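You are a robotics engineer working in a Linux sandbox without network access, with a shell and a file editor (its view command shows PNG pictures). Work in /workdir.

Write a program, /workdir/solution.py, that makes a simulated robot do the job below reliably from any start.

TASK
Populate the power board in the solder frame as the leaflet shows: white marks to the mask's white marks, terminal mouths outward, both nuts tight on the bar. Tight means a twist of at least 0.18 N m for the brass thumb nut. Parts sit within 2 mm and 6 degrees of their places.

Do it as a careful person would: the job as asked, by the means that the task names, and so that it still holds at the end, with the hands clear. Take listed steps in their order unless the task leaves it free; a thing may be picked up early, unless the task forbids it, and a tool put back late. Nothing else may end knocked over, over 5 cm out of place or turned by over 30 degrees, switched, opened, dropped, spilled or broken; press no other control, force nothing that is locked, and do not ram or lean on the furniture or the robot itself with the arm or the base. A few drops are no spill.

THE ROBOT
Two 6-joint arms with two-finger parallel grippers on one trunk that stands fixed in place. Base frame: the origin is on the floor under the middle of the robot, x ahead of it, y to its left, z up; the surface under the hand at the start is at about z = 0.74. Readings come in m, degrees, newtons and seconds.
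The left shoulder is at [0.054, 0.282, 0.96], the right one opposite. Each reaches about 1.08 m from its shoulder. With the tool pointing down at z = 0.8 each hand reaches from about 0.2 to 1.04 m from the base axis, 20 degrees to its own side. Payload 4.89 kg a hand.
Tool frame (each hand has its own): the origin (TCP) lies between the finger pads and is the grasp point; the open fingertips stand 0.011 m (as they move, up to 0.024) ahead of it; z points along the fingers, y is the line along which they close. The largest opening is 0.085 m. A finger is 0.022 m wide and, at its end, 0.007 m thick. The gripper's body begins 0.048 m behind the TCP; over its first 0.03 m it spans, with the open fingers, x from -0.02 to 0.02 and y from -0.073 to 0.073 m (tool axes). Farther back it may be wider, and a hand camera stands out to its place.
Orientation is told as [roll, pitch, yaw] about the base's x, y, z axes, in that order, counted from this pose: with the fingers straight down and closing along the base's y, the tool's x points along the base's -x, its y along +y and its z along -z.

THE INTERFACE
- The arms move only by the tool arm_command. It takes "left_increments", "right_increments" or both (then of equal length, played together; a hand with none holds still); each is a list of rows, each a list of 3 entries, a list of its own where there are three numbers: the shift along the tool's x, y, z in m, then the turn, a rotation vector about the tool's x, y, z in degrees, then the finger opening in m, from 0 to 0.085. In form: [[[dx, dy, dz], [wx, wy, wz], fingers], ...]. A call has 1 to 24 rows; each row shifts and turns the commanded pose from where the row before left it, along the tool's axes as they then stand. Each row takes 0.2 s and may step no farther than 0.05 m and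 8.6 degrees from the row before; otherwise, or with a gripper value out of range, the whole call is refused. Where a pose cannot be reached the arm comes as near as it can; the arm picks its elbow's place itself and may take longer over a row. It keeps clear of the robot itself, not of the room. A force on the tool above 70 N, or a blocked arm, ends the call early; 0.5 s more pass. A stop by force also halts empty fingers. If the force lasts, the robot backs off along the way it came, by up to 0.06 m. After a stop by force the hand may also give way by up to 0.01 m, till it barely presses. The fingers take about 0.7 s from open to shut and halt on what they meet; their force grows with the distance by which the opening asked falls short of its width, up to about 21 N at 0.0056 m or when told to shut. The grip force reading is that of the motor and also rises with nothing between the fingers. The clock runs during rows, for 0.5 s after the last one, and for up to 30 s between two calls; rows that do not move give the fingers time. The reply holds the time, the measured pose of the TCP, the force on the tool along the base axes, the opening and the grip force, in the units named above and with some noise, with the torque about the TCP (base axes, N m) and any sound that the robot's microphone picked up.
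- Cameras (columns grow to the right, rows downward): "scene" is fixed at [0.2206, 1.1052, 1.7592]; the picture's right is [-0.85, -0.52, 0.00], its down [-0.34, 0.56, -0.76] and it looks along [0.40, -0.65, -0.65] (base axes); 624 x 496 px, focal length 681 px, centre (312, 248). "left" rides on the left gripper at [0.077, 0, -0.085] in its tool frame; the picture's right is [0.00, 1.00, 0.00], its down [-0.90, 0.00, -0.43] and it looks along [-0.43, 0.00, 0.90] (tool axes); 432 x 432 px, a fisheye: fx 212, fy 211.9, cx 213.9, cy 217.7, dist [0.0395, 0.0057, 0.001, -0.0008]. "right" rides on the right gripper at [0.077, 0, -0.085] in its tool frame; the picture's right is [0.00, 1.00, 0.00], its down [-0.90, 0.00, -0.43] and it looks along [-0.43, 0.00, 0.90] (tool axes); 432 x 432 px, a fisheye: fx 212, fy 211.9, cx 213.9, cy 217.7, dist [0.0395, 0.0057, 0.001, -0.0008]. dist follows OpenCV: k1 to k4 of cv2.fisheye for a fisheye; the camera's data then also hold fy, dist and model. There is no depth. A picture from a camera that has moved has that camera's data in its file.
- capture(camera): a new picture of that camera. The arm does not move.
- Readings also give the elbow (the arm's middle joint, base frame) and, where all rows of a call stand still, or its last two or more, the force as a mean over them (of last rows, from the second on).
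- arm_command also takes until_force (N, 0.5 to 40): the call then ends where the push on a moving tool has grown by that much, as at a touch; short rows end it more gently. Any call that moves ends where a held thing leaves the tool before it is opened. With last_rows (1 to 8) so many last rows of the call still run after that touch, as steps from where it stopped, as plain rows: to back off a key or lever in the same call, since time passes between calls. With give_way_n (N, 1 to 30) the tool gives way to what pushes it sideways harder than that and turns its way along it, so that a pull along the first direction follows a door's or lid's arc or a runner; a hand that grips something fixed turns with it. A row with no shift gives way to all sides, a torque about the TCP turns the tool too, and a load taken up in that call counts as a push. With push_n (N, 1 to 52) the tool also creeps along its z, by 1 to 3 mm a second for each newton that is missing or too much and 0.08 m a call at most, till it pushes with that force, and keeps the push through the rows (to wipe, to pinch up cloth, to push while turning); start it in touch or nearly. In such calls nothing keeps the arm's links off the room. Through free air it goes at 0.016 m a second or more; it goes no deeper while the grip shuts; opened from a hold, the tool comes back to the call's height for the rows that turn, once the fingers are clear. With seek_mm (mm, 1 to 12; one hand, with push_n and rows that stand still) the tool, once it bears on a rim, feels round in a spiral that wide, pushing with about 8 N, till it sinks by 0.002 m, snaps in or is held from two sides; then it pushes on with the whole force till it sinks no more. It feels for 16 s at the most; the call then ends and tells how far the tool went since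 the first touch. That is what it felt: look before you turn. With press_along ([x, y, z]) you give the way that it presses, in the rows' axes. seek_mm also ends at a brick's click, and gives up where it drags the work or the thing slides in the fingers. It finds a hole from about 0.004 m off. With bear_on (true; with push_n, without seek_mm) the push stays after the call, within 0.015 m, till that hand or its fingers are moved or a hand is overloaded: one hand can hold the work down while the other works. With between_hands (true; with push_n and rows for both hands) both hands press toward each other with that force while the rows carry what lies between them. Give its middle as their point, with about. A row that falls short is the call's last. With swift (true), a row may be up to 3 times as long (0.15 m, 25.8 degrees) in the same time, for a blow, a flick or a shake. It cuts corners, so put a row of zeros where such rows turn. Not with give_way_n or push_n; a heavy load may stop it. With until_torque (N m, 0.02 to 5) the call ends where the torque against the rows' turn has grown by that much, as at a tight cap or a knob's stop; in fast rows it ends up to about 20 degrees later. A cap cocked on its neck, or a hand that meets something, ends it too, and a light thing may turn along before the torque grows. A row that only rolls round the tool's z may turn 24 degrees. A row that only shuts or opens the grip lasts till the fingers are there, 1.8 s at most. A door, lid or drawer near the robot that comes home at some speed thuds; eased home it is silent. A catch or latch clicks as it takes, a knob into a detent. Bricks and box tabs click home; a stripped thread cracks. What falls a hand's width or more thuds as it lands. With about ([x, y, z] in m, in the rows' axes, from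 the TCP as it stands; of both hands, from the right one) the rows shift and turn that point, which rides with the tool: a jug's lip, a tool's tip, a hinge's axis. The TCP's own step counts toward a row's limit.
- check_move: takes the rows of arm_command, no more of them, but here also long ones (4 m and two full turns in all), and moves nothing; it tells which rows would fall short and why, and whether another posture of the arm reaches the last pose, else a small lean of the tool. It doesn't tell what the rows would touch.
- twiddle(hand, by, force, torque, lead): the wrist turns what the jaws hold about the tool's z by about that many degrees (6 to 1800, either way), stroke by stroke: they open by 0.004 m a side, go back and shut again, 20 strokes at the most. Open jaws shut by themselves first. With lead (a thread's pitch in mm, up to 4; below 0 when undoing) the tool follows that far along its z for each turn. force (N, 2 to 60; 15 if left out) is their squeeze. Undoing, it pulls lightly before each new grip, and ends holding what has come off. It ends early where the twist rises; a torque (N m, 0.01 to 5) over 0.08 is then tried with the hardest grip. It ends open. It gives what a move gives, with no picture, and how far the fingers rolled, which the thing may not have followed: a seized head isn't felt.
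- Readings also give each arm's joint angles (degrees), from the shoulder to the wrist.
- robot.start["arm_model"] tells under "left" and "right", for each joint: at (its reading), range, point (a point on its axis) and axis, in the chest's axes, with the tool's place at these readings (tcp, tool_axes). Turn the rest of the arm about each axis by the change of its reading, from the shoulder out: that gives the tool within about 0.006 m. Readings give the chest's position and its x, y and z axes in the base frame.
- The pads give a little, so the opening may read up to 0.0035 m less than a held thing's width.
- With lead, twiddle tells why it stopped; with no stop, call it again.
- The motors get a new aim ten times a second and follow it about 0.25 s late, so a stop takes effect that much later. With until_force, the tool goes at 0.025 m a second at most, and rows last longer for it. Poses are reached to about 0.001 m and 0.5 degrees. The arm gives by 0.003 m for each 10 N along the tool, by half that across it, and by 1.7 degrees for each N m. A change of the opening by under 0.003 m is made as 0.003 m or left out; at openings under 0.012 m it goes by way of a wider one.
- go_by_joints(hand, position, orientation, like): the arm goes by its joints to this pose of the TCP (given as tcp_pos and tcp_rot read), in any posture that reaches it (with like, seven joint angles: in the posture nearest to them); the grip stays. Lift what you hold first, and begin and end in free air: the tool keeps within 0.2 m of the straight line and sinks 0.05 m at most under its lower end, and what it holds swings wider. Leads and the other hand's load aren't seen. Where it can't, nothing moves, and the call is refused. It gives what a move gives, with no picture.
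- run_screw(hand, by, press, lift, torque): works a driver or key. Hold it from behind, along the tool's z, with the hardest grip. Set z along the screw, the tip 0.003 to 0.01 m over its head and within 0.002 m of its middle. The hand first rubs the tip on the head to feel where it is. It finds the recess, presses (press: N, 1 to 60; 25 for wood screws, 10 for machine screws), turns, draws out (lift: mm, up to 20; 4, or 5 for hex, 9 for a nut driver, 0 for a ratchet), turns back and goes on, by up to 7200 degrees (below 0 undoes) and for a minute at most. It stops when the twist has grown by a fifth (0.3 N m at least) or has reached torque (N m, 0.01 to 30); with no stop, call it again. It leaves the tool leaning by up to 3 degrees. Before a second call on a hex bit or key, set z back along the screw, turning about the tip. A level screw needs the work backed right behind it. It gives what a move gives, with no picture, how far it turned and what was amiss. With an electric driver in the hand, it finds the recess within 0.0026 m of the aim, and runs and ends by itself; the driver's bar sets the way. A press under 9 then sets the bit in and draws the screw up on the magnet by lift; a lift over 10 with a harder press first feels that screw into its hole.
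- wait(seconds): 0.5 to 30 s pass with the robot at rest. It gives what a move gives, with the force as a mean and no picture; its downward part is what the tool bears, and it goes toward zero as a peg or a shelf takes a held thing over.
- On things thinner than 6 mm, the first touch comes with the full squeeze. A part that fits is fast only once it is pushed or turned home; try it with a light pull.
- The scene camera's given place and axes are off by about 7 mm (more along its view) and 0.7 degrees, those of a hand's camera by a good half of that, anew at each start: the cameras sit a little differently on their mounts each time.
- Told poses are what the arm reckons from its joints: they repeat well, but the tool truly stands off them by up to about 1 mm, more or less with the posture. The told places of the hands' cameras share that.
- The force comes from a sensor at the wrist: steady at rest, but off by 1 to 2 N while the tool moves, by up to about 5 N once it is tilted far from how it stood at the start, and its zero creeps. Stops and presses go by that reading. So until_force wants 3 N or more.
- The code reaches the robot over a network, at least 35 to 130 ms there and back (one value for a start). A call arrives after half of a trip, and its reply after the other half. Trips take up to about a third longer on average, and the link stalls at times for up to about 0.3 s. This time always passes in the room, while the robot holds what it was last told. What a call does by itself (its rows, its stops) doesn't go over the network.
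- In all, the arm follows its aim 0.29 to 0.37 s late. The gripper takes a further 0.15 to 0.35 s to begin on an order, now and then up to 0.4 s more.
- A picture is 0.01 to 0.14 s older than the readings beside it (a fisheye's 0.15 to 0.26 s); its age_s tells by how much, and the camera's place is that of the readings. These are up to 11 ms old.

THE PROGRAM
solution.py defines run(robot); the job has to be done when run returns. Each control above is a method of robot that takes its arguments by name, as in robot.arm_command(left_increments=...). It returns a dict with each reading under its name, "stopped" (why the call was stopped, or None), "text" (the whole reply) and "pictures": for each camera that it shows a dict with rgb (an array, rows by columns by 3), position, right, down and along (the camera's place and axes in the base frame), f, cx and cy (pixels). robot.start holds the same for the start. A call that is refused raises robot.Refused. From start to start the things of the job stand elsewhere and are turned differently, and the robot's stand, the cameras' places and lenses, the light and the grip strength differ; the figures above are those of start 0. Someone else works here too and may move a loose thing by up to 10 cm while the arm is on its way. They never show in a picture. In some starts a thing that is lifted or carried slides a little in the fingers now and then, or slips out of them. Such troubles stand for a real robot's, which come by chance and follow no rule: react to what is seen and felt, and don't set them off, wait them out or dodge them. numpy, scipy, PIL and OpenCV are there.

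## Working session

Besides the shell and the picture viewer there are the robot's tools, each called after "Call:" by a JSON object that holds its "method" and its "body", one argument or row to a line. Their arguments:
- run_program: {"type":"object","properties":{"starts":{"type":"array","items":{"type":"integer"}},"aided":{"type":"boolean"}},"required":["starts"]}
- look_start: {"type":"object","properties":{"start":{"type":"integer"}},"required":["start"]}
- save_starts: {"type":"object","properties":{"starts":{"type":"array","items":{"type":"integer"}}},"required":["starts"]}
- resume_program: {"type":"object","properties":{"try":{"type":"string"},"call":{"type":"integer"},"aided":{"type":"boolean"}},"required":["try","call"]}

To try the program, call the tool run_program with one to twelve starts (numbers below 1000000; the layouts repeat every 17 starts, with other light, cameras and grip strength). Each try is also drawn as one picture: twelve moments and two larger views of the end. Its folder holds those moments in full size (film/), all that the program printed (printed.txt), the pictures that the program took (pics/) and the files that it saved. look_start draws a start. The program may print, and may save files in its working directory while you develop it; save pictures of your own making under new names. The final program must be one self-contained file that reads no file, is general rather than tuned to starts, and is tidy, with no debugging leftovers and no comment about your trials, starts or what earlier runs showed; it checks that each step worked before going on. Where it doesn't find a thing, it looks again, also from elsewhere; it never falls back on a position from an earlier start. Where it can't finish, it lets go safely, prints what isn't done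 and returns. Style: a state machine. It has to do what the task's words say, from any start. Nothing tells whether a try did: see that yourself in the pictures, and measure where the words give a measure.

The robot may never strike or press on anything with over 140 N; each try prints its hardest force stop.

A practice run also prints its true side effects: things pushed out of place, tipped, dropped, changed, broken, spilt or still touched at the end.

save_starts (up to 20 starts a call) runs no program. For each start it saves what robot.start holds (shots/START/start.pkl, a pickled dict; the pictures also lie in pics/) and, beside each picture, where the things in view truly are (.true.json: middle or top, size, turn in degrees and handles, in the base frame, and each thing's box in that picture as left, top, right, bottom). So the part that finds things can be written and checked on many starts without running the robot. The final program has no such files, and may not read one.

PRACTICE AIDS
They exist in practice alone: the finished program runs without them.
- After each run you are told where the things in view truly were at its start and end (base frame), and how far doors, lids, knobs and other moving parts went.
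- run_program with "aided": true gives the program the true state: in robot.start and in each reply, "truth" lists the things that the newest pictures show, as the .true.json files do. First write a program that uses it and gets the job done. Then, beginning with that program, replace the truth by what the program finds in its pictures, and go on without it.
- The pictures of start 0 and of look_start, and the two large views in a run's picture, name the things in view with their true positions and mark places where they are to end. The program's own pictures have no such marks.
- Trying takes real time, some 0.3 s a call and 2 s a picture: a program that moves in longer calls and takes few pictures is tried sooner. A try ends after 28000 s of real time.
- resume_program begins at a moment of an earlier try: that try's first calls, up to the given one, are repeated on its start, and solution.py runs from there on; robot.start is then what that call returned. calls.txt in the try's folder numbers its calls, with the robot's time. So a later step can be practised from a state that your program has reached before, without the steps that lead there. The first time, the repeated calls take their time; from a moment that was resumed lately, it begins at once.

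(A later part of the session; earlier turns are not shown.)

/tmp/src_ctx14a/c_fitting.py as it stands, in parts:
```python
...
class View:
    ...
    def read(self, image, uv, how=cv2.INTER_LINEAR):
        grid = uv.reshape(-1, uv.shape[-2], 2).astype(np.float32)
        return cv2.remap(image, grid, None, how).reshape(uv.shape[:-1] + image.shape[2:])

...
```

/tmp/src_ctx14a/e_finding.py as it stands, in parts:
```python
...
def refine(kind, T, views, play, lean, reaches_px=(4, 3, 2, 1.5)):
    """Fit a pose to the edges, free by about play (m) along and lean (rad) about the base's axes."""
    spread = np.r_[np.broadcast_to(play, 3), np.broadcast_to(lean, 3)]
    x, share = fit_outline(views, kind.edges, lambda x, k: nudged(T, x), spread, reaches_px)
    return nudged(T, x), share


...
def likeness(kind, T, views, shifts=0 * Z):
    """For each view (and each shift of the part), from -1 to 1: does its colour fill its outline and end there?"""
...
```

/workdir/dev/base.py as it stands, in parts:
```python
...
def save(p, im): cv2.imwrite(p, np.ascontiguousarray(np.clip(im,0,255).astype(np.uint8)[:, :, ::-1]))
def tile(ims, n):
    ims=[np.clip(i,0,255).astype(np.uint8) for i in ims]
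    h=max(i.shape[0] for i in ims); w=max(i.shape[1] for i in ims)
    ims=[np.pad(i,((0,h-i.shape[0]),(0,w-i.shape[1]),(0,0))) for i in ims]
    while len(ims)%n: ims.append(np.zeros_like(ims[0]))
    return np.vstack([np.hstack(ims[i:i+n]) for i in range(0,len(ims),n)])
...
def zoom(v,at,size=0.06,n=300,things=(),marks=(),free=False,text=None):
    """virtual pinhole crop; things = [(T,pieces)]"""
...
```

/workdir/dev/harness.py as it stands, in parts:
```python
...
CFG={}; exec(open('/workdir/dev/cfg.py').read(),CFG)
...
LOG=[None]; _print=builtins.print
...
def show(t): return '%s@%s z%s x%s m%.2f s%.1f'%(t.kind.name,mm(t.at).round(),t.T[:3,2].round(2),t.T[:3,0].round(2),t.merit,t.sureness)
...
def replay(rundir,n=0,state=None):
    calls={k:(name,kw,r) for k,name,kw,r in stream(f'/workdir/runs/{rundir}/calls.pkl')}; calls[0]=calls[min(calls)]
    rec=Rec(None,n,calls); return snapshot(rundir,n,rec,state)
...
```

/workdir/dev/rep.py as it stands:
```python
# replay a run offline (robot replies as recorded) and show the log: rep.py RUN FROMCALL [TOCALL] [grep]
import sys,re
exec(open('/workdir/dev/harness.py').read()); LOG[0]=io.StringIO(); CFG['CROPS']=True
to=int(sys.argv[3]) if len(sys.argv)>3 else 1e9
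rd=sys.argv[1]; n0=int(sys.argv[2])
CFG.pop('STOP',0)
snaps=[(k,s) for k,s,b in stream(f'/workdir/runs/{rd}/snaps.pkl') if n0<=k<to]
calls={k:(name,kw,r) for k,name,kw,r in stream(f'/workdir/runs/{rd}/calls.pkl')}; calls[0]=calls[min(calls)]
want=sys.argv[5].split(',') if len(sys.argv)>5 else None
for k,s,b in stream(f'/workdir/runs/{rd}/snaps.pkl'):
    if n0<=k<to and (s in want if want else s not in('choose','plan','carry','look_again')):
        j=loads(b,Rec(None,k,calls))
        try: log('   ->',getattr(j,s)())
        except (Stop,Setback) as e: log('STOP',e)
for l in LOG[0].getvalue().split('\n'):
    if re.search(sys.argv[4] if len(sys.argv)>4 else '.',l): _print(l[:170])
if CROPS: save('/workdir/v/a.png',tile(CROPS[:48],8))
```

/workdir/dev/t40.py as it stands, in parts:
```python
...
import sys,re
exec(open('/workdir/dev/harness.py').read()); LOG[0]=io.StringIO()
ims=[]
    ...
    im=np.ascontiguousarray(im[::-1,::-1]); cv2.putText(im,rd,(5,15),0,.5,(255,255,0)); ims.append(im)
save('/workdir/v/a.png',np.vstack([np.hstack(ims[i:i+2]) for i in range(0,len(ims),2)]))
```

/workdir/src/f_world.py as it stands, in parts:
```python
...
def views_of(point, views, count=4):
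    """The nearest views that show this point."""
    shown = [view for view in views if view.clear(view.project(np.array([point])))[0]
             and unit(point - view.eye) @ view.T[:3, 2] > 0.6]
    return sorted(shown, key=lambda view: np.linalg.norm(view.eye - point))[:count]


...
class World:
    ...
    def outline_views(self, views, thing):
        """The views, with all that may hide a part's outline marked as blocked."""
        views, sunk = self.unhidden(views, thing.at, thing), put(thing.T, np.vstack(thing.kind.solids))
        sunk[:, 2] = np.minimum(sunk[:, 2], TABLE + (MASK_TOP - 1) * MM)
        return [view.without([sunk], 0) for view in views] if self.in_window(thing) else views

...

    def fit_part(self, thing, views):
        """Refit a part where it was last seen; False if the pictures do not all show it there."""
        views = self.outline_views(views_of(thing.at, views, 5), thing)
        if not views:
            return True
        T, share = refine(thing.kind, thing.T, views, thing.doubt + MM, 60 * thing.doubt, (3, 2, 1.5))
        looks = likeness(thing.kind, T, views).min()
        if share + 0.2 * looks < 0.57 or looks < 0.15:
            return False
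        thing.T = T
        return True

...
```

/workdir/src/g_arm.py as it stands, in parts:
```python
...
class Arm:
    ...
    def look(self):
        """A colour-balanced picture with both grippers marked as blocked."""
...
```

Call:
{"method": "run_program", "body": {
  "starts": [117,119,123,127,129,130,131,133]
}}

```text
start 117: the program ran to its end; ended at 1901 s after 870 calls; force stops 0; side effects: none; picture: runs/045_start117/film.png
truly, at the start (base frame, m): solder frame middle [0.88, 0.051, 0.769], turned -87.0 degrees; blue transformer middle [0.868, 0.387, 0.756], turned 7.0 degrees; large black capacitor middle [0.658, 0.241, 0.752], turned 123.0 degrees; large black capacitor middle [0.706, -0.149, 0.753], turned -74.0 degrees; upright copper choke middle [1.027, 0.097, 0.757], turned -114.0 degrees; red film capacitor middle [0.848, -0.467, 0.746], turned -5.0 degrees; red film capacitor middle [0.738, 0.496, 0.746], turned 80.0 degrees; purple capacitor middle [0.658, -0.337, 0.749], turned 106.0 degrees; purple capacitor middle [0.851, 0.424, 0.749], turned -25.0 degrees; black relay middle [0.728, 0.467, 0.754], turned -88.0 degrees; black relay middle [0.776, -0.131, 0.753], turned -62.0 degrees; grey terminal block middle [0.902, 0.514, 0.747], turned 170.0 degrees; grey terminal block middle [0.728, -0.291, 0.752], turned -133.0 degrees; bare power board middle [0.966, 0.357, 0.757], turned -98.0 degrees; brown placement mask middle [1.032, -0.266, 0.757], turned 42.0 degrees; blue hold-down bar middle [0.733, 0.058, 0.747], turned 89.0 degrees
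truly, at the end (base frame, m): solder frame middle [0.879, 0.051, 0.769], turned -87.0 degrees; blue transformer middle [0.876, 0.12, 0.762], turned -87.0 degrees; large black capacitor middle [0.918, 0.132, 0.766], turned 4.0 degrees; large black capacitor middle [0.92, 0.095, 0.766], turned 3.0 degrees; upright copper choke middle [0.924, 0.01, 0.763], turned 93.0 degrees; red film capacitor middle [0.927, -0.027, 0.759], turned -87.0 degrees; red film capacitor middle [0.878, 0.08, 0.759], turned -177.0 degrees; purple capacitor middle [0.881, 0.012, 0.762], turned 93.0 degrees; purple capacitor middle [0.883, -0.026, 0.762], turned 1.0 degrees; black relay middle [0.834, 0.074, 0.759], turned -87.0 degrees; black relay middle [0.837, 0.022, 0.759], turned -87.0 degrees; grey terminal block middle [0.84, -0.027, 0.759], turned -87.0 degrees; grey terminal block middle [0.832, 0.123, 0.759], turned -87.0 degrees; bare power board middle [0.879, 0.051, 0.765], turned -87.0 degrees; brown placement mask middle [0.879, 0.05, 0.77], turned -87.0 degrees; blue hold-down bar middle [0.835, 0.049, 0.78], turned 93.0 degrees
left [] setbacks 0 {'put_aside': 4, 'look_again': 4, 'inspect': 1, 'hand_over': 10, 'straighten': 2} real 2633 cpu 359

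start 119: the program ran to its end; ended at 2021 s after 907 calls; force stops 0; side effects: none; picture: runs/045_start119/film.png
truly, at the start (base frame, m): solder frame middle [0.895, 0.1, 0.769], turned -90.0 degrees; blue transformer middle [0.774, 0.28, 0.756], turned 3.0 degrees; large black capacitor middle [1.028, 0.22, 0.753], turned -20.0 degrees; large black capacitor middle [0.854, -0.14, 0.755], turned 88.0 degrees; upright copper choke middle [0.686, -0.014, 0.757], turned 98.0 degrees; red film capacitor middle [0.688, -0.09, 0.746], turned 99.0 degrees; red film capacitor middle [0.689, 0.496, 0.746], turned -1.0 degrees; purple capacitor middle [1.006, 0.13, 0.749], turned -106.0 degrees; purple capacitor middle [0.713, 0.142, 0.749], turned 148.0 degrees; black relay middle [0.78, 0.521, 0.753], turned 84.0 degrees; black relay middle [0.673, -0.204, 0.753], turned -149.0 degrees; grey terminal block middle [0.693, 0.169, 0.747], turned 85.0 degrees; grey terminal block middle [0.716, -0.344, 0.747], turned 84.0 degrees; bare power board middle [0.962, 0.515, 0.757], turned -155.0 degrees; brown placement mask middle [0.94, -0.222, 0.757], turned -91.0 degrees; blue hold-down bar middle [0.752, 0.111, 0.747], turned -91.0 degrees
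truly, at the end (base frame, m): solder frame middle [0.895, 0.101, 0.769], turned -90.0 degrees; blue transformer middle [0.895, 0.171, 0.762], turned -90.0 degrees; large black capacitor middle [0.938, 0.181, 0.766], turned 0.0 degrees; large black capacitor middle [0.938, 0.144, 0.766], turned 0.0 degrees; upright copper choke middle [0.938, 0.058, 0.763], turned 90.0 degrees; red film capacitor middle [0.938, 0.021, 0.759], turned 90.0 degrees; red film capacitor middle [0.895, 0.131, 0.759], turned 180.0 degrees; purple capacitor middle [0.895, 0.063, 0.762], turned 93.0 degrees; purple capacitor middle [0.895, 0.025, 0.762], turned 0.0 degrees; black relay middle [0.85, 0.075, 0.759], turned -90.0 degrees; black relay middle [0.85, 0.127, 0.759], turned -90.0 degrees; grey terminal block middle [0.851, 0.176, 0.759], turned -90.0 degrees; grey terminal block middle [0.851, 0.026, 0.759], turned -90.0 degrees; bare power board middle [0.895, 0.101, 0.765], turned -90.0 degrees; brown placement mask middle [0.895, 0.101, 0.77], turned -90.0 degrees; blue hold-down bar middle [0.851, 0.101, 0.78], turned -90.0 degrees
left [] setbacks 1 {'put_aside': 4, 'find_dropped': 1, 'look_again': 4, 'hand_over': 9, 'inspect': 2, 'straighten': 1} real 2859 cpu 381

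start 123: the program ran to its end; ended at 2245 s after 1019 calls; force stops 0; side effects: none; picture: runs/045_start123/film.png
truly, at the start (base frame, m): solder frame middle [0.895, 0.15, 0.769], turned -90.0 degrees; blue transformer middle [1.045, 0.265, 0.756], turned 60.0 degrees; large black capacitor middle [1.021, 0.341, 0.752], turned 162.0 degrees; large black capacitor middle [0.678, -0.159, 0.753], turned 24.0 degrees; upright copper choke middle [0.854, -0.178, 0.757], turned -78.0 degrees; red film capacitor middle [0.857, -0.064, 0.746], turned -127.0 degrees; red film capacitor middle [0.654, 0.375, 0.746], turned -160.0 degrees; purple capacitor middle [1.03, -0.005, 0.749], turned -6.0 degrees; purple capacitor middle [0.678, 0.097, 0.749], turned -52.0 degrees; black relay middle [0.698, 0.287, 0.753], turned 91.0 degrees; black relay middle [0.797, -0.224, 0.76], turned 158.0 degrees; grey terminal block middle [0.662, 0.441, 0.747], turned 17.0 degrees; grey terminal block middle [0.659, -0.071, 0.747], turned -41.0 degrees; bare power board middle [0.969, 0.483, 0.757], turned -74.0 degrees; brown placement mask middle [0.994, -0.165, 0.757], turned -118.0 degrees; blue hold-down bar middle [0.767, 0.177, 0.747], turned -90.0 degrees
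truly, at the end (base frame, m): solder frame middle [0.894, 0.15, 0.769], turned -90.0 degrees; blue transformer middle [0.894, 0.22, 0.762], turned -90.0 degrees; large black capacitor middle [0.937, 0.192, 0.766], turned 0.0 degrees; large black capacitor middle [0.937, 0.229, 0.766], turned 0.0 degrees; upright copper choke middle [0.937, 0.106, 0.763], turned -90.0 degrees; red film capacitor middle [0.894, 0.18, 0.759], turned 180.0 degrees; red film capacitor middle [0.937, 0.069, 0.759], turned -90.0 degrees; purple capacitor middle [0.894, 0.112, 0.762], turned 88.0 degrees; purple capacitor middle [0.894, 0.074, 0.762], turned -1.0 degrees; black relay middle [0.85, 0.176, 0.759], turned -90.0 degrees; black relay middle [0.85, 0.124, 0.759], turned -89.0 degrees; grey terminal block middle [0.85, 0.225, 0.759], turned -90.0 degrees; grey terminal block middle [0.85, 0.075, 0.759], turned -90.0 degrees; bare power board middle [0.894, 0.15, 0.765], turned -90.0 degrees; brown placement mask middle [0.894, 0.15, 0.77], turned -90.0 degrees; blue hold-down bar middle [0.849, 0.15, 0.78], turned -90.0 degrees
left [] setbacks 0 {'look_again': 5, 'put_aside': 5, 'hand_over': 10, 'straighten': 3, 'inspect': 2} real 3299 cpu 362

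start 127: the program ran to its end; ended at 2102 s after 984 calls; force stops 0; side effects: none; picture: runs/045_start127/film.png
truly, at the start (base frame, m): solder frame middle [0.845, 0.05, 0.769], turned -90.0 degrees; blue transformer middle [0.725, 0.519, 0.756], turned 13.0 degrees; large black capacitor middle [0.755, 0.481, 0.753], turned -75.0 degrees; large black capacitor middle [0.629, -0.091, 0.753], turned -166.0 degrees; upright copper choke middle [0.622, -0.171, 0.757], turned -2.0 degrees; red film capacitor middle [0.633, 0.166, 0.746], turned -178.0 degrees; red film capacitor middle [0.606, 0.46, 0.746], turned -77.0 degrees; purple capacitor middle [0.637, -0.316, 0.749], turned 169.0 degrees; purple capacitor middle [0.621, 0.019, 0.749], turned -86.0 degrees; black relay middle [0.917, 0.25, 0.753], turned 133.0 degrees; black relay middle [0.631, -0.047, 0.753], turned -25.0 degrees; grey terminal block middle [0.863, 0.276, 0.747], turned 133.0 degrees; grey terminal block middle [0.69, -0.395, 0.747], turned 166.0 degrees; bare power board middle [0.921, 0.424, 0.757], turned 76.0 degrees; brown placement mask middle [0.944, -0.327, 0.757], turned 128.0 degrees; blue hold-down bar middle [0.704, 0.052, 0.747], turned -99.0 degrees
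truly, at the end (base frame, m): solder frame middle [0.845, 0.049, 0.769], turned -90.0 degrees; blue transformer middle [0.844, 0.119, 0.762], turned -90.0 degrees; large black capacitor middle [0.888, 0.093, 0.766], turned 0.0 degrees; large black capacitor middle [0.887, 0.13, 0.766], turned -1.0 degrees; upright copper choke middle [0.888, 0.007, 0.763], turned -90.0 degrees; red film capacitor middle [0.888, -0.03, 0.759], turned 90.0 degrees; red film capacitor middle [0.844, 0.08, 0.759], turned 0.0 degrees; purple capacitor middle [0.844, -0.027, 0.762], turned 2.0 degrees; purple capacitor middle [0.845, 0.011, 0.762], turned 90.0 degrees; black relay middle [0.8, 0.075, 0.759], turned -90.0 degrees; black relay middle [0.8, 0.023, 0.759], turned -90.0 degrees; grey terminal block middle [0.8, -0.026, 0.759], turned -90.0 degrees; grey terminal block middle [0.8, 0.124, 0.759], turned -90.0 degrees; bare power board middle [0.845, 0.049, 0.765], turned -90.0 degrees; brown placement mask middle [0.844, 0.049, 0.77], turned -90.0 degrees; blue hold-down bar middle [0.801, 0.049, 0.78], turned -90.0 degrees
left ['nut'] setbacks 1 {'inspect': 5, 'find_frame': 1, 'hand_over': 9, 'find_dropped': 1, 'look_again': 2, 'put_aside': 1, 'straighten': 1} real 2877 cpu 415

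start 129: the program ran to its end; ended at 2313 s after 954 calls; force stops 0; side effects: none; picture: runs/045_start129/film.png
truly, at the start (base frame, m): solder frame middle [0.894, 0.09, 0.769], turned -90.0 degrees; blue transformer middle [0.696, 0.421, 0.758], turned 10.0 degrees; large black capacitor middle [0.693, 0.509, 0.753], turned 146.0 degrees; large black capacitor middle [0.837, -0.315, 0.755], turned -95.0 degrees; upright copper choke middle [0.673, -0.167, 0.757], turned -72.0 degrees; red film capacitor middle [0.729, 0.082, 0.746], turned -127.0 degrees; red film capacitor middle [0.674, 0.295, 0.746], turned 17.0 degrees; purple capacitor middle [1.017, 0.016, 0.749], turned 170.0 degrees; purple capacitor middle [0.728, 0.194, 0.749], turned -19.0 degrees; black relay middle [0.904, 0.396, 0.753], turned 140.0 degrees; black relay middle [0.749, -0.321, 0.753], turned 21.0 degrees; grey terminal block middle [0.763, 0.498, 0.747], turned -33.0 degrees; grey terminal block middle [0.673, -0.275, 0.747], turned 172.0 degrees; bare power board middle [1.091, 0.489, 0.757], turned 143.0 degrees; brown placement mask middle [0.932, -0.249, 0.757], turned -99.0 degrees; blue hold-down bar middle [0.782, 0.063, 0.747], turned -92.0 degrees
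truly, at the end (base frame, m): solder frame middle [0.894, 0.09, 0.769], turned -90.0 degrees; blue transformer middle [0.894, 0.16, 0.762], turned -90.0 degrees; large black capacitor middle [0.937, 0.169, 0.766], turned 0.0 degrees; large black capacitor middle [0.937, 0.132, 0.766], turned -1.0 degrees; upright copper choke middle [0.937, 0.046, 0.763], turned -90.0 degrees; red film capacitor middle [0.894, 0.12, 0.759], turned 180.0 degrees; red film capacitor middle [0.936, 0.01, 0.759], turned -91.0 degrees; purple capacitor middle [0.894, 0.052, 0.762], turned 90.0 degrees; purple capacitor middle [0.893, 0.014, 0.762], turned 0.0 degrees; black relay middle [0.85, 0.064, 0.759], turned -90.0 degrees; black relay middle [0.85, 0.116, 0.759], turned -90.0 degrees; grey terminal block middle [0.85, 0.015, 0.759], turned -90.0 degrees; grey terminal block middle [0.85, 0.165, 0.759], turned -90.0 degrees; bare power board middle [0.894, 0.09, 0.765], turned -90.0 degrees; brown placement mask middle [0.894, 0.09, 0.77], turned -90.0 degrees; blue hold-down bar middle [0.849, 0.09, 0.78], turned -91.0 degrees
left [] setbacks 2 {'put_aside': 5, 'look_again': 4, 'hand_over': 9, 'straighten': 1, 'set_down': 1, 'find_dropped': 2} real 3151 cpu 512

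start 130: the program ran to its end; ended at 3013 s after 1446 calls; force stops 0; side effects: none; picture: runs/045_start130/film.png
truly, at the start (base frame, m): solder frame middle [0.895, 0.186, 0.769], turned 87.0 degrees; blue transformer middle [0.771, 0.534, 0.763], turned 83.0 degrees; large black capacitor middle [0.633, 0.43, 0.752], turned 87.0 degrees; large black capacitor middle [0.65, 0.029, 0.753], turned 23.0 degrees; upright copper choke middle [0.666, -0.253, 0.753], turned 54.0 degrees; red film capacitor middle [0.614, -0.201, 0.746], turned -52.0 degrees; red film capacitor middle [0.768, 0.157, 0.746], turned 163.0 degrees; purple capacitor middle [0.729, -0.278, 0.749], turned -50.0 degrees; purple capacitor middle [0.654, 0.59, 0.749], turned -55.0 degrees; black relay middle [0.626, 0.512, 0.753], turned 13.0 degrees; black relay middle [0.863, -0.027, 0.753], turned 108.0 degrees; grey terminal block middle [0.622, 0.348, 0.747], turned -11.0 degrees; grey terminal block middle [0.754, 0.035, 0.747], turned -136.0 degrees; bare power board middle [0.941, 0.547, 0.757], turned 8.0 degrees; brown placement mask middle [0.93, -0.272, 0.757], turned -123.0 degrees; blue hold-down bar middle [0.71, 0.15, 0.747], turned -90.0 degrees
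truly, at the end (base frame, m): solder frame middle [0.894, 0.186, 0.769], turned 86.0 degrees; blue transformer middle [0.889, 0.115, 0.762], turned 86.0 degrees; large black capacitor middle [0.845, 0.108, 0.766], turned 178.0 degrees; large black capacitor middle [0.848, 0.145, 0.766], turned 177.0 degrees; upright copper choke middle [0.854, 0.231, 0.763], turned 86.0 degrees; red film capacitor middle [0.857, 0.268, 0.759], turned -94.0 degrees; red film capacitor middle [0.892, 0.155, 0.759], turned -4.0 degrees; purple capacitor middle [0.897, 0.223, 0.762], turned -94.0 degrees; purple capacitor middle [0.899, 0.261, 0.762], turned 169.0 degrees; black relay middle [0.939, 0.208, 0.759], turned 86.0 degrees; black relay middle [0.936, 0.156, 0.759], turned 86.0 degrees; grey terminal block middle [0.943, 0.257, 0.759], turned 86.0 degrees; grey terminal block middle [0.932, 0.107, 0.759], turned 86.0 degrees; bare power board middle [0.894, 0.185, 0.765], turned 86.0 degrees; brown placement mask middle [0.894, 0.186, 0.77], turned 86.0 degrees; blue hold-down bar middle [0.939, 0.183, 0.78], turned 86.0 degrees
left [] setbacks 1 {'find_dropped': 1, 'put_aside': 4, 'look_again': 6, 'find_frame': 1, 'inspect': 4, 'hand_over': 11, 'straighten': 8} real 4995 cpu 383

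start 131: the program ran to its end; ended at 1823 s after 832 calls; force stops 0; side effects: none; picture: runs/045_start131/film.png
truly, at the start (base frame, m): solder frame middle [0.837, 0.062, 0.769], turned -90.0 degrees; blue transformer middle [0.959, 0.239, 0.756], turned 53.0 degrees; large black capacitor middle [0.673, 0.517, 0.753], turned -127.0 degrees; large black capacitor middle [0.692, -0.028, 0.753], turned -2.0 degrees; upright copper choke middle [0.692, -0.34, 0.757], turned 127.0 degrees; red film capacitor middle [0.957, 0.112, 0.746], turned 165.0 degrees; red film capacitor middle [0.651, 0.148, 0.746], turned -62.0 degrees; purple capacitor middle [0.604, 0.119, 0.749], turned -153.0 degrees; purple capacitor middle [0.794, 0.563, 0.749], turned 145.0 degrees; black relay middle [0.617, 0.331, 0.753], turned -20.0 degrees; black relay middle [0.843, -0.36, 0.753], turned -4.0 degrees; grey terminal block middle [0.645, 0.209, 0.747], turned 88.0 degrees; grey terminal block middle [0.632, -0.231, 0.747], turned 134.0 degrees; bare power board middle [0.963, 0.463, 0.757], turned 57.0 degrees; brown placement mask middle [0.972, -0.24, 0.757], turned -12.0 degrees; blue hold-down bar middle [0.715, 0.12, 0.747], turned -85.0 degrees
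truly, at the end (base frame, m): solder frame middle [0.837, 0.062, 0.769], turned -90.0 degrees; blue transformer middle [0.836, 0.132, 0.762], turned -90.0 degrees; large black capacitor middle [0.879, 0.142, 0.766], turned 2.0 degrees; large black capacitor middle [0.879, 0.105, 0.766], turned 1.0 degrees; upright copper choke middle [0.879, 0.019, 0.763], turned 90.0 degrees; red film capacitor middle [0.879, -0.018, 0.759], turned -90.0 degrees; red film capacitor middle [0.836, 0.092, 0.759], turned -180.0 degrees; purple capacitor middle [0.836, 0.024, 0.762], turned 88.0 degrees; purple capacitor middle [0.836, -0.014, 0.762], turned 2.0 degrees; black relay middle [0.792, 0.036, 0.759], turned -90.0 degrees; black relay middle [0.792, 0.087, 0.759], turned -90.0 degrees; grey terminal block middle [0.792, -0.014, 0.759], turned -89.0 degrees; grey terminal block middle [0.792, 0.137, 0.759], turned -89.0 degrees; bare power board middle [0.836, 0.062, 0.765], turned -90.0 degrees; brown placement mask middle [0.836, 0.062, 0.77], turned -90.0 degrees; blue hold-down bar middle [0.792, 0.061, 0.78], turned -90.0 degrees
left [] setbacks 0 {'put_aside': 1, 'hand_over': 8, 'straighten': 1} real 2852 cpu 315

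start 133: the program ran to its end; ended at 1896 s after 886 calls; force stops 0; side effects: none; picture: runs/045_start133/film.png
truly, at the start (base frame, m): solder frame middle [0.865, 0.073, 0.769], turned -77.0 degrees; blue transformer middle [0.628, 0.32, 0.756], turned 5.0 degrees; large black capacitor middle [0.721, 0.283, 0.757], turned 20.0 degrees; large black capacitor middle [0.69, -0.087, 0.752], turned 77.0 degrees; upright copper choke middle [0.638, 0.138, 0.757], turned 83.0 degrees; red film capacitor middle [0.677, -0.042, 0.746], turned 117.0 degrees; red film capacitor middle [0.778, 0.286, 0.746], turned 173.0 degrees; purple capacitor middle [0.713, -0.318, 0.749], turned -80.0 degrees; purple capacitor middle [0.688, 0.291, 0.749], turned -99.0 degrees; black relay middle [0.655, 0.233, 0.753], turned -130.0 degrees; black relay middle [0.623, -0.104, 0.753], turned 119.0 degrees; grey terminal block middle [0.801, 0.551, 0.747], turned -130.0 degrees; grey terminal block middle [0.61, -0.172, 0.747], turned -67.0 degrees; bare power board middle [0.886, 0.367, 0.757], turned -82.0 degrees; brown placement mask middle [0.944, -0.244, 0.757], turned -173.0 degrees; blue hold-down bar middle [0.71, 0.1, 0.747], turned -90.0 degrees
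truly, at the end (base frame, m): solder frame middle [0.865, 0.073, 0.769], turned -77.0 degrees; blue transformer middle [0.849, 0.141, 0.762], turned -77.0 degrees; large black capacitor middle [0.888, 0.16, 0.766], turned 11.0 degrees; large black capacitor middle [0.897, 0.124, 0.766], turned 13.0 degrees; upright copper choke middle [0.916, 0.04, 0.763], turned 103.0 degrees; red film capacitor middle [0.858, 0.102, 0.759], turned 13.0 degrees; red film capacitor middle [0.924, 0.004, 0.759], turned 103.0 degrees; purple capacitor middle [0.873, 0.035, 0.762], turned 103.0 degrees; purple capacitor middle [0.881, -0.002, 0.762], turned 14.0 degrees; black relay middle [0.815, 0.088, 0.759], turned -77.0 degrees; black relay middle [0.827, 0.037, 0.759], turned -77.0 degrees; grey terminal block middle [0.805, 0.136, 0.759], turned -77.0 degrees; grey terminal block middle [0.838, -0.011, 0.759], turned -77.0 degrees; bare power board middle [0.864, 0.073, 0.765], turned -77.0 degrees; brown placement mask middle [0.864, 0.073, 0.77], turned -77.0 degrees; blue hold-down bar middle [0.821, 0.063, 0.78], turned -77.0 degrees
left [] setbacks 0 {'hand_over': 8, 'put_aside': 2, 'look_again': 2, 'straighten': 3} real 2875 cpu 324
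```

```bash
cd /workdir; grep -h "holds a twist" runs/045_*/log.txt | tr '\n' ' '; echo; grep -n "Step 8" runs/045_start127/log.txt; awk '/Step 8/{f=1} f' runs/045_start127/log.txt | cut -c1-200 | grep -v spin
```

```text
The nut holds a twist of 0.31 N m after 6.7 turns. The nut holds a twist of 0.28 N m after 6.1 turns. The nut holds a twist of 0.33 N m after 6.1 turns. The nut holds a twist of 0.33 N m after 6.5 turns. The nut holds a twist of 0.41 N m after 6.9 turns. The nut holds a twist of 0.43 N m after 6.0 turns. The nut holds a twist of 0.38 N m after 6.2 turns. The nut holds a twist of 0.37 N m after 6.7 turns. The nut holds a twist of 0.33 N m after 6.2 turns. The nut holds a twist of 0.26 N m after 6.4 turns. The nut holds a twist of 0.27 N m after 7.6 turns. The nut holds a twist of 0.34 N m after 6.1 turns. The nut holds a twist of 0.31 N m after 6.1 turns. The nut holds a twist of 0.34 N m after 6.7 turns. The nut holds a twist of 0.34 N m after 7.3 turns. 
592:Step 8: the bar is in its place.
Step 8: the bar is in its place.
#718 t1609 CHOOSE nut
#718 t1609 LOOK nut
    fit_large foam 4 0.81 [ 1.8 -0.3 -0.1] yaw -0.09
    identify brass [622. 400.] nut@[621. 400. 750.] z[-0.  0.  1.] x[1.   0.03 0.  ] m1.75 s1.0
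#727 t1631 CHOOSE nut
#727 t1631 LOOK nut
    identify brass [622. 400.] nut@[621. 400. 750.] z[-0. -0.  1.] x[1.   0.02 0.  ] m1.76 s1.0
#735 t1645 CHOOSE nut
#735 t1645 LOOK nut
    identify brass [622. 400.] nut@[621. 400. 750.] z[-0.  0.  1.] x[ 1.   -0.01  0.  ] m1.70 s1.0
#743 t1659 CHOOSE nut
#743 t1659 LOOK nut
    identify brass [974.  36.] nut@[972.  38. 750.] z[ 0. -0.  1.] x[ 1.    0.01 -0.  ] m1.88 s1.1
    identify brass [854.  22.] None
    identify brass [858.  58.] None
    identify black [858.  62.] None
    identify black [864. -22.] None
    identify black [856.  22.] None
    identify black [934. 152.] None
#751 t1672 PLAN nut
    plan left tilt 29 w [26.] merit [1.08] spot None
#751 t1672 PICK nut
    confirm True [0.1 0.5 0.1]
    feel short -0.1
    shut True gap 25.5 width 26.0 F [-0.6 -0.5  0.1]
    fit_grip left 1 share 0.89 move [-0. -0. -0.] [-0.  -0.2 -0. ] off [0. 0. 0.] gap 25.5
#759 t1717 CARRY nut
#759 t1717 PUT_IN nut
    fit_grip left 1 share 0.89 move [ 0. -0.  0.] [-0.  0. -0.] off [0. 0. 0.] gap 25.5
    fit_large mask 1 1.00 [ 0.3 -1.4 -0.2] yaw -0.06
    #763 left {'until_force': 4.0} F[-1.0, 0.4, -0.5] row 6 (left hand): the force on the tool changed by as much as was asked; the commanded pose now lies on the row's line, as far along as the tool 
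    feel short 5.3
    feel short 0.3 8.0
    seat True off [-0.3  0.9 -1.2] F [-1.3  1.8 -0.1] tilt 30
#766 t1727 TAKE_NUT nut
    confirm True [ 0.6  0.3 -0.4]
    feel short -0.7
    #772 left {'until_torque': 0.12} F[-1.5, -0.1, -0.3] row 8 (left hand): the torque grew by the amount asked; the commanded pose is now the measured one 
#774 t1743 TIGHTEN nut
    twists [0.   0.01 0.04 0.03 0.02 0.04 0.02 0.02 0.02 0.02 0.  ] idle -0.00 0.00
    #788 left {'until_torque': 0.12} F[-0.9, -0.6, -0.5] row 6 (left hand): the torque grew by the amount asked; the commanded pose is now the measured one 
#790 t1763 TIGHTEN nut
    twists [ 0.    0.01  0.02  0.03  0.02  0.02  0.02 -0.01  0.03  0.02  0.  ] idle 0.00 -0.00
    #808 left {'until_torque': 0.12} F[0.0, -0.3, -0.1] row 16 (left hand): the torque grew by the amount asked; the commanded pose is now the measured one 
#810 t1799 TIGHTEN nut
    twists [0.   0.02 0.03 0.01 0.03 0.02 0.01 0.03 0.04 0.02 0.  ] idle -0.01 0.00
    #828 left {'until_torque': 0.12} F[-0.8, -0.4, -0.3] row 3 (left hand): the torque grew by the amount asked; the commanded pose is now the measured one 
#830 t1829 TIGHTEN nut
    twists [0.   0.01 0.02 0.01 0.01 0.01 0.02 0.05 0.03 0.04 0.  ] idle 0.00 -0.01
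    #856 left {'until_torque': 0.12} F[-0.9, 0.3, -0.4] row 4 (left hand): the torque grew by the amount asked; the commanded pose is now the measured one 
#858 t1882 TIGHTEN nut
    twists [0.   0.06 0.1  0.38 0.27 0.21 0.1  0.22 0.35 0.25 0.  ] idle -0.01 -0.01
The nut holds a twist of 0.38 N m after 6.2 turns.
#870 t1898 CHECK nut
    fit_large mask 1 0.78 [-0.4  0.4 -0.3] yaw 0.15
    sits 1 0.7mm 0.8deg [-0.8 -0.  -0. ] [ 0.7  0.1 -1.5] s9.00
Step 9: the nut is in its place.
#871 t1898 CHOOSE nut
#871 t1898 LOOK nut
    identify brass [622. 400.] nut@[621. 400. 750.] z[ 0. -0.  1.] x[ 1.    0.02 -0.  ] m1.76 s1.0
#879 t1912 CHOOSE nut
#879 t1912 LOOK nut
    identify brass [622. 400.] nut@[621. 400. 750.] z[-0. -0.  1.] x[1.   0.01 0.  ] m1.74 s1.0
#887 t1926 CHOOSE nut
#887 t1926 LOOK nut
    identify brass [622. 400.] nut@[621. 400. 750.] z[ 0. -0.  1.] x[ 1.    0.02 -0.  ] m1.74 s1.0
#895 t1941 CHOOSE nut
#895 t1941 LOOK nut
    identify brass [622. 400.] nut@[621. 400. 750.] z[-0. -0.  1.] x[1.   0.03 0.  ] m1.70 s0.9
#903 t1955 CHOOSE nut
#903 t1955 LOOK nut
    identify brass [622. 400.] nut@[621. 400. 750.] z[-0. -0.  1.] x[ 1.   -0.02  0.  ] m1.69 s0.9
#911 t1969 CHOOSE nut
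#911 t1969 LOOK nut
    identify brass [622. 400.] nut@[621. 400. 750.] z[-0. -0.  1.] x[1. 0. 0.] m1.73 s1.0
#919 t1984 CHOOSE nut
#919 t1984 LOOK nut
    identify brass [622. 400.] nut@[621. 400. 750.] z[0. 0. 1.] x[ 1.    0.01 -0.  ] m1.71 s1.0
#927 t1998 CHOOSE nut
#927 t1998 LOOK nut
    identify brass [622. 400.] nut@[621. 400. 750.] z[-0. -0.  1.] x[1. 0. 0.] m1.75 s1.0
#935 t2012 CHOOSE nut
#935 t2012 LOOK nut
    identify brass [622. 400.] nut@[621. 400. 750.] z[ 0. -0.  1.] x[ 1.    0.01 -0.  ] m1.77 s1.0
#943 t2026 CHOOSE nut
#943 t2026 LOOK nut
    identify brass [622. 400.] nut@[621. 400. 750.] z[ 0. -0.  1.] x[ 1.    0.04 -0.  ] m1.72 s1.0
#951 t2040 CHOOSE nut
#951 t2040 LOOK nut
    identify brass [622. 400.] nut@[621. 400. 750.] z[ 0. -0.  1.] x[ 1.    0.01 -0.  ] m1.75 s0.9
#959 t2054 CHOOSE nut
#959 t2054 LOOK nut
    identify brass [622. 400.] nut@[621. 400. 750.] z[-0. -0.  1.] x[1.   0.02 0.  ] m1.74 s1.0
#967 t2068 CHOOSE nut
#967 t2068 LOOK nut
    identify brass [622. 400.] nut@[621. 400. 750.] z[-0.  0.  1.] x[1.   0.02 0.  ] m1.72 s1.0
#975 t2083 CHOOSE nut
#975 t2083 LOOK nut
    identify brass [622. 400.] nut@[621. 400. 750.] z[-0. -0.  1.] x[ 1.   -0.01  0.  ] m1.69 s0.9
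#983 t2097 CHOOSE nut
#983 t2097 FINISH nut
Not done: step 9, the nut.
```

```bash
cd /workdir; grep -nE "^#|Step|Setback|sits|seat |shut " runs/045_start130/log.txt | awk '/purple/{f=1} f' | cut -c1-150 | awk '/terminal/{c++} c<2'
```

```text
398:#513 t1174 CHOOSE purple capacitor
399:#513 t1174 LOOK purple capacitor
401:#522 t1195 PLAN purple capacitor
403:#522 t1195 PICK purple capacitor
406:    shut True gap 17.9 width 18.0 F [-0.6 -0.2  0.5]
408:#529 t1212 CARRY purple capacitor
409:#529 t1212 HAND_OVER purple capacitor
412:    shut True gap 17.9 width 18.0 F [0.7 1.5 0.4]
414:#543 t1234 CARRY purple capacitor
415:#543 t1234 PUT_IN purple capacitor
433:    seat True off [-0.5 -1.7 -0.4] F [-0.1  0.4  2. ] tilt 0
434:#562 t1263 CHECK purple capacitor
436:    sits 3 0.8mm 8.0deg [ 0.4  0.  -8. ] [ 0.2 -0.7 -0.4] s0.72
437:#568 t1271 STRAIGHTEN purple capacitor
439:    shut True gap 17.5 width 18.0 F [0.2 0.3 0.1]
440:#574 t1286 CHECK purple capacitor
442:    sits 3 0.4mm 1.1deg [-0.6  0.2 -1. ] [-0.2 -0.3  1.4] s0.55
443:Step 6: the purple capacitor is in its place.
444:#580 t1294 CHOOSE purple capacitor
445:#580 t1294 LOOK purple capacitor
447:#588 t1310 PLAN purple capacitor
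449:#588 t1310 PICK purple capacitor
452:    shut True gap 17.9 width 18.0 F [ 0.6  0.5 -0.3]
454:#596 t1332 CARRY purple capacitor
455:#596 t1332 PUT_ASIDE purple capacitor
458:#602 t1346 LOOK_AGAIN purple capacitor
459:#602 t1346 LOOK purple capacitor
462:#610 t1359 PLAN purple capacitor
464:#611 t1370 PICK purple capacitor
467:    shut True gap 17.9 width 18.0 F [-0.9 -0.8  3.4]
469:#618 t1384 CARRY purple capacitor
470:#618 t1384 HAND_OVER purple capacitor
473:    shut True gap 17.9 width 18.0 F [-1.4  0.5  0.7]
475:#632 t1407 CARRY purple capacitor
476:#632 t1407 PUT_IN purple capacitor
485:    seat True off [-0.  -0.2  1.7] F [ 0.1  1.8 -0.4] tilt 1
486:#641 t1436 CHECK purple capacitor
488:    sits 3 None [0. 0. 0.] [0. 0. 0.] s0.65
489:#648 t1450 LOOK_AGAIN purple capacitor
490:#648 t1450 LOOK purple capacitor
491:#656 t1463 PLAN purple capacitor
493:#656 t1463 PICK purple capacitor
495:    shut True gap 17.9 width 18.0 F [-3.5  4.2  0.9]
497:#662 t1483 CARRY purple capacitor
498:#662 t1483 PUT_ASIDE purple capacitor
502:#668 t1494 LOOK_AGAIN purple capacitor
503:#668 t1494 LOOK purple capacitor
507:#685 t1524 PLAN purple capacitor
509:#686 t1529 PICK purple capacitor
512:    shut True gap 17.5 width 18.0 F [-0.3  0.1  0.7]
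514:#693 t1542 CARRY purple capacitor
515:#693 t1542 HAND_OVER purple capacitor
518:    shut True gap 17.5 width 18.0 F [0.4 0.5 0.6]
520:#707 t1565 CARRY purple capacitor
521:#707 t1565 PUT_IN purple capacitor
533:    seat True off [-1.1  0.1 -0.8] F [-0.4  0.   2.8] tilt 0
534:#721 t1591 CHECK purple capacitor
536:    sits 3 0.5mm 6.9deg [ 0.5 -0.9 -6.9] [ 0.4  0.3 -0.9] s0.43
537:#728 t1605 STRAIGHTEN purple capacitor
539:    shut True gap 17.5 width 18.0 F [ 0.   0.9 -0.1]
540:#735 t1624 CHECK purple capacitor
542:    sits 3 0.2mm 5.2deg [ 0.6 -1.1  5.1] [ 0.  -0.2 -1.3] s0.47
543:#742 t1638 STRAIGHTEN purple capacitor
545:    shut True gap 17.9 width 18.0 F [-0.2  0.4  0.2]
546:#749 t1658 CHECK purple capacitor
548:    sits 3 0.8mm 3.2deg [ 1.2 -0.6  3. ] [ 0.6  0.5 -0.7] s0.41
549:#756 t1672 STRAIGHTEN purple capacitor
551:    shut True gap 17.5 width 18.0 F [ 0.2  0.7 -0.6]
552:#763 t1692 CHECK purple capacitor
554:    sits 3 0.4mm 3.5deg [ 1.4 -0.5 -3.2] [ 0.2  0.3 -0.8] s0.40
555:Step 6: the purple capacitor is in its place.
556:#770 t1705 CHOOSE terminal
```

```bash
cd /workdir; cat > /tmp/d12.py <<'EOF'
exec(open('/workdir/dev/harness.py').read()); LOG[0]=io.StringIO()
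import sys; CFG.pop('STOP')
fp=World.fit_part; ims=[]
def g(w,thing,views):
    vs = w.outline_views(views_of(thing.at, views, 5), thing)
    T, share = refine(thing.kind, thing.T, vs, thing.doubt + MM, 60 * thing.doubt, (3, 2, 1.5))
    _print('fit_part',show(thing),share,likeness(thing.kind,T,vs))
    for v in vs: ims.append(zoom(v,thing.at,.07,300,[(T,thing.kind.edges)],free=True))
    return fp(w,thing,views)
World.fit_part=g
j=replay(sys.argv[1],int(sys.argv[2]),'look'); _print(j.look())
save('/workdir/v/a.png',tile(ims,4))
EOF
python3 /tmp/d12.py 045_start127 718; grep -n "def likeness" -A22 src/e_finding.py src/c_fitting.py
```

```text
fit_part nut@[621. 400. 750.] z[-0.  0.  1.] x[1.   0.03 0.  ] m1.75 s1.0 0.9243697478991597 [0.126 0.95  0.946 0.948]
choose
src/e_finding.py:222:def likeness(kind, T, views, shifts=0 * Z):
src/e_finding.py-223-    """For each view (and each shift of the part), from -1 to 1: does its colour fill its outline and end there?"""
src/e_finding.py-224-    hull, marks = Body(np.vstack([edge.corners for edge in kind.edges]) / MM, step=2.0), []
src/e_finding.py-225-    for view in views:
src/e_finding.py-226-        points, _, outward = hull.edges(put(inv(T), view.eye))
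src/e_finding.py-227-        rings = np.stack([points * 0.3, points * 0.65, points - 1.5 * MM * outward, points + 2.2 * MM * outward])
src/e_finding.py-228-        uv = view.project(put(T, rings) + shifts[..., None, None, :])
src/e_finding.py-229-        value, clear = view.read(view.map(kind.printed), uv), view.clear(uv)
src/e_finding.py-230-        marks.append(np.sum(value * clear * [[0.15], [0.2], [0.3], [-0.35]], (-2, -1))
src/e_finding.py-231-                     / len(points) / np.maximum(clear.mean((-2, -1)), 0.5))
src/e_finding.py-232-    return np.array(marks)
src/e_finding.py-233-
src/e_finding.py-234-
src/e_finding.py-235-def locate_part(kind, views_at, near, floor, ground):
src/e_finding.py-236-    """The best pose of a part of this kind near a point, and its merit (above 1 for a good fit).
src/e_finding.py-237-
src/e_finding.py-238-    views_at(point) gives the views with all that may hide a thing at that point marked as blocked.
src/e_finding.py-239-    """
src/e_finding.py-240-    def fit(T, bonus, *freedom):
src/e_finding.py-241-        views = views_at(T[:3, 3])
src/e_finding.py-242-        T, share = refine(kind, T, views, *freedom)
src/e_finding.py-243-        return T, share + bonus + likeness(kind, T, views).mean()
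src/e_finding.py-244-
```

View /workdir/v/a.png

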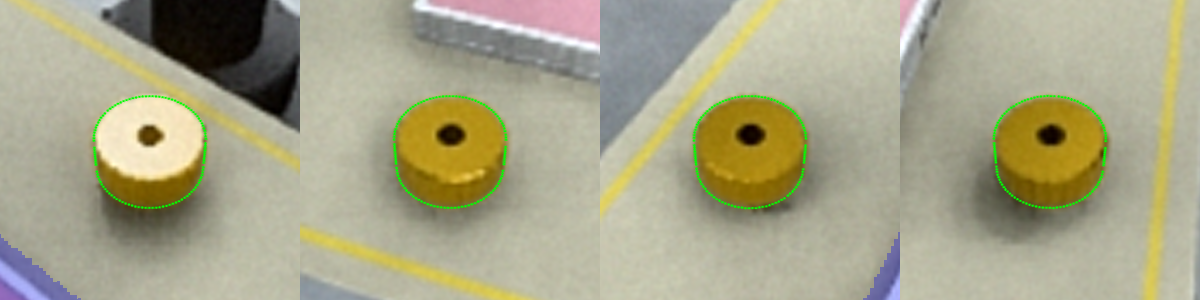

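```bash
cd /workdir; sed -n 520,555p runs/045_start130/log.txt | cut -c1-160; sed -n 140,195p src/d_kinds.py; grep -n "def orient" -A48 src/e_finding.py
```

```text
#707 t1565 CARRY purple capacitor
#707 t1565 PUT_IN purple capacitor
    fit_grip left 1 share 0.89 move [-0. -0.  0.] [ 0.  -0.1  0. ] off [0. 0. 0.] gap 17.5
    fit_large mask 1 0.84 [ 0.8 -0.2  1.3] yaw -0.07
    #712 left {'until_force': 4.0} F[-0.7, 0.5, -0.1] row 15 (left hand): the force on the tool changed by as much as was asked; the commanded pose now lies on 
    feel short 7.1
    #713 left {'until_force': 8.0} F[-0.7, 0.0, 0.2] row 5 (left hand): the force on the tool changed by as much as was asked; the commanded pose now lies on th
    feel short 6.8 8.0
    #715 left {'until_force': 4.0} F[-0.3, 0.5, -0.1] row 4 (left hand): the force on the tool changed by as much as was asked; the commanded pose now lies on t
    feel short 7.0
    #717 left {'until_force': 4.0} F[-0.9, 0.4, 0.3] row 3 (left hand): the force on the tool changed by as much as was asked; the commanded pose now lies on th
    feel short 6.9
    feel short 0.7
    seat True off [-1.1  0.1 -0.8] F [-0.4  0.   2.8] tilt 0
#721 t1591 CHECK purple capacitor
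    fit_large mask 3 0.72 [-0.8  0.4  0.7] yaw -0.06
    sits 3 0.5mm 6.9deg [ 0.5 -0.9 -6.9] [ 0.4  0.3 -0.9] s0.43
#728 t1605 STRAIGHTEN purple capacitor
    feel short 0.2
    shut True gap 17.5 width 18.0 F [ 0.   0.9 -0.1]
#735 t1624 CHECK purple capacitor
    fit_large mask 3 0.66 [ 0.2 -0.2  1.1] yaw 0.03
    sits 3 0.2mm 5.2deg [ 0.6 -1.1  5.1] [ 0.  -0.2 -1.3] s0.47
#742 t1638 STRAIGHTEN purple capacitor
    feel short -0.4
    shut True gap 17.9 width 18.0 F [-0.2  0.4  0.2]
#749 t1658 CHECK purple capacitor
    fit_large mask 3 0.75 [-0.  0.  1.] yaw -0.01
    sits 3 0.8mm 3.2deg [ 1.2 -0.6  3. ] [ 0.6  0.5 -0.7] s0.41
#756 t1672 STRAIGHTEN purple capacitor
    feel short -0.1
    shut True gap 17.5 width 18.0 F [ 0.2  0.7 -0.6]
#763 t1692 CHECK purple capacitor
    fit_large mask 3 0.71 [-0.2  0.1  0.7] yaw -0.05
    sits 3 0.4mm 3.5deg [ 1.4 -0.5 -3.2] [ 0.2  0.3 -0.8] s0.40
Step 6: the purple capacitor is in its place.
        self.bottom, self.top = corners[:, 2].min(), corners[:, 2].max()
        tips = [[x * MM, y * MM, self.bottom - LEAD * MM] for x, y in leads]
        self.corners, self.tips = np.vstack([corners] + tips), np.reshape(tips, (-1, 3))
        self.radius = np.linalg.norm(self.corners[:, :2], axis=1).max()
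        self.round = len(faces) > 2
        self.ends = [(Z, self.corners)] if tips and cues else []


def box_part(name, colour, size, leads, cues, turns=HALF_TURNS, **more):
    body = brick(*size)
    return Kind(name, colour, [body], [Body(brick(*(np.array(size) - 0.4)))], cues + [lead_cue(leads, -size[2] / 2)],
                turns, BOX_RESTS, [(0, body), (90, body)], leads, **more)


def can_part(name, colour, diameter, height, pitch):
    r, h = diameter / 2, height / 2
    body, leads = drum(r, -h, h, 48), [(-pitch, 0), (pitch, 0)]
    cues = [Stripe(r, np.linspace(6.5 - h, h - 2.5, 9), 30), Stripe(0.78 * r, [h], 42, True), lead_cue(leads, -h)]
    borders = [Border(around(180.0 + 30 * s) * r + (6 - h) * Z, around(180.0 + 30 * s) * r + (h - 2) * Z,
                      around(180.0 + 120 * s), around(180.0 + 30 * s)) for s in (1, -1)]
    borders.append(Border((-0.58 * r, -0.6 * r, h), (-0.58 * r, 0.6 * r, h), X, Z))
    return Kind(name, colour, [body], [Body(drum(r - 0.15, 0.1 - h, h - 0.1, 48))], cues, Stripe.TURNS, BOX_RESTS[:2],
                [(angle, body) for angle in range(0, 180, 15)], leads, borders, pale="white black")


def choke_part():
    base = slab(26, 17, -15.25, -6.25)
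    ring = np.vstack([around(np.arange(0, 360, 12))[:, [0, 2, 1]] * (7.8 + 4.7 * np.cos(a)) + [0, 4.7 * np.sin(a), 2.75]
                      for a in np.radians(np.arange(-90, 91, 30))])
    disc = drum(12.5, -5, 5)[:, [0, 2, 1]] + [0, 0, 2.75]
    rests = [np.eye(4), turn(X, 102), turn(X, -102), turn(Y, 90), turn(Y, -90)]
    return Kind("choke", "black coil", [base, disc], [Body(base), Body(ring)], turns=HALF_TURNS[:1],
                rests=rests, faces=[(0, base), (90, disc)], leads=block((-8, 8), (-5, 5), [0])[:, :2],
                pale="orange green", alike=(0, 180))


def terminal_part():
    poles = np.array([-7.5, 0, 7.5])
    cues = [Cue(block(poles, (-1.6, 1.6), [11]), np.vstack([block(poles, (-4.8, 4.8), [11]),
                block((-3.75, 3.75), (-2.6, 2.6), [11])]), Z, 0.25, "shade")]
    cues += [Cue(block(poles, [7.5 * s], (-4, 8)), block(poles, [7.5 * s], (2, 3.5)), s * Y, -0.5 * s, "shade")
             for s in (1, -1)]
    return box_part("terminal", "grey", (24, 15, 22), [(x, 2.5) for x in poles], cues,
                    [turn(Y, a) @ T for a in (0, 90) for T in HALF_TURNS])


def nut_part():
    head = drum(13, -5, 5)
    cues = [Cue(drum(4.6, z, z, 4), [[0, 0, z]], np.sign(z) * Z, 1.0, "brass") for z in (5, -11)]
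    return Kind("nut", "brass", [head, drum(6, -11, -5)], [Body(drum(12.8, -5, 5))], cues, HALF_TURNS[::2],
                [turn(X, angle) for angle in (0, 180, 90, 55)], [(angle, head) for angle in range(0, 180, 30)],
                alike=range(0, 360, 30))


BIG = can_part("large capacitor", "black", 25, 35, 5)
PURPLE = can_part("purple capacitor", "purple", 18, 27, 3.75)
110:def orient(kind, T, views, trust=0.0):
111-    """Of the poses with this outline, the one that the cues speak for, and by how much over any unlike one."""
112-    if not kind.cues:
113-        return T, 9.0
114-    poses = T @ kind.turns
115-    alike = np.array([turn(Z, yaw)[:3, :3] for yaw in kind.alike])
116-
117-    def nearness(P):
118-        traces = np.einsum("kij,nij->kn", P[:3, :3] @ alike, poses[:, :3, :3]).max(0)
119-        return np.maximum(1 - np.arccos(np.clip((traces - 1) / 2, -1, 1)) / 0.7, 0)
120-
121-    votes = sum(cue.judge(views, poses) for cue in kind.cues) + trust * nearness(T) - 1e-3 * (np.arange(len(poses)) > 0)
122-    best = poses[np.argmax(votes)]
123-    lead = votes.max() - votes[nearness(best) == 0].max()
124-    if kind.borders:
125-        yaws = np.arange(-28, 28.5)
126-        best, turns = T if trust and angle_between(best, T) < 32 else best, np.array([turn(Z, yaw) for yaw in yaws])
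127-        contrast = sum(border.contrast(view, poses) for view in views
128-                       for poses in [refine(kind, best, [view], 0.15 * MM, 1e-4, (2, 1.5))[0] @ turns]
129-                       for border in kind.borders)
130-        best = best @ turns[np.argmax(np.convolve(contrast, [0.25, 0.5, 0.25], "same") - 0.08 * (yaws / 12) ** 2)]
131-    return best, lead
132-
133-
134-def inside(corners, points, margin=0.0):
135-    planes = ConvexHull(corners).equations
136-    near = ((points >= corners.min(0) - margin) & (points <= corners.max(0) + margin)).all(-1)
137-    near[near] = (points[near] @ planes[:, :-1].T + planes[:, -1]).max(-1) <= margin
138-    return near
139-
140-
141-VOXEL = 1.5 * MM
142-
143-
144-@lru_cache
145-def postures_of(kind):
146-    """The ways a part may lie or lean: rotations, leans, the origin's height, and voxels just in and outside it."""
147-    cloud = np.random.default_rng(0).uniform(-0.026, 0.026, (20000, 3))
148-    depth = [np.any([inside(solid, cloud, margin * MM) for solid in kind.solids], 0) for margin in (-3, -1, 2, 4)]
149-    tips = [(0, 0)] + [(lean, way) for lean in (14, 28) for way in range(0, 360, 60)]
150-    ways = [(turn(Z, yaw) @ turn(around(float(way)), lean) @ rest, lean) for rest in kind.rests
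151-            for yaw in range(0, 1 if kind.round and abs(rest[2, 2]) > 0.99 else 180 if kind.cues else 360, 15)
152-            for lean, way in tips]
153-    probes = [np.array([np.round(put(R, points) / VOXEL) for R, _ in ways], np.int32)
154-              for points in (cloud[depth[1] & ~depth[0]][:70], cloud[depth[3] & ~depth[2]][:50])]
155-    heights = np.array([-put(R, np.vstack(kind.solids))[:, 2].min() for R, _ in ways])
156-    return [R for R, _ in ways], np.array([lean for _, lean in ways]), heights, *probes
157-
158-
```

```bash
cd /workdir; sed -i "s/CFG\['CROPS'\]=True/CFG['CROPS']=True; CFG['SIZE']=300/" dev/rep.py; sed -i "s/tile(CROPS\[:48\],8)/tile(CROPS[:48],6)/" dev/rep.py; python3 dev/rep.py 045_start130 721 770 'sits|CHECK' check
```

```text
#721 t0 CHECK purple capacitor
    sits 3 0.5mm 6.9deg [ 0.5 -0.9 -6.9] [ 0.4  0.3 -0.9] s0.43
#735 t0 CHECK purple capacitor
    sits 3 0.2mm 5.2deg [ 0.6 -1.1  5.1] [ 0.  -0.2 -1.3] s0.47
#749 t0 CHECK purple capacitor
    sits 3 0.8mm 3.2deg [ 1.2 -0.6  3. ] [ 0.6  0.5 -0.7] s0.41
#763 t0 CHECK purple capacitor
    sits 3 0.4mm 3.5deg [ 1.4 -0.5 -3.2] [ 0.2  0.3 -0.8] s0.40
```

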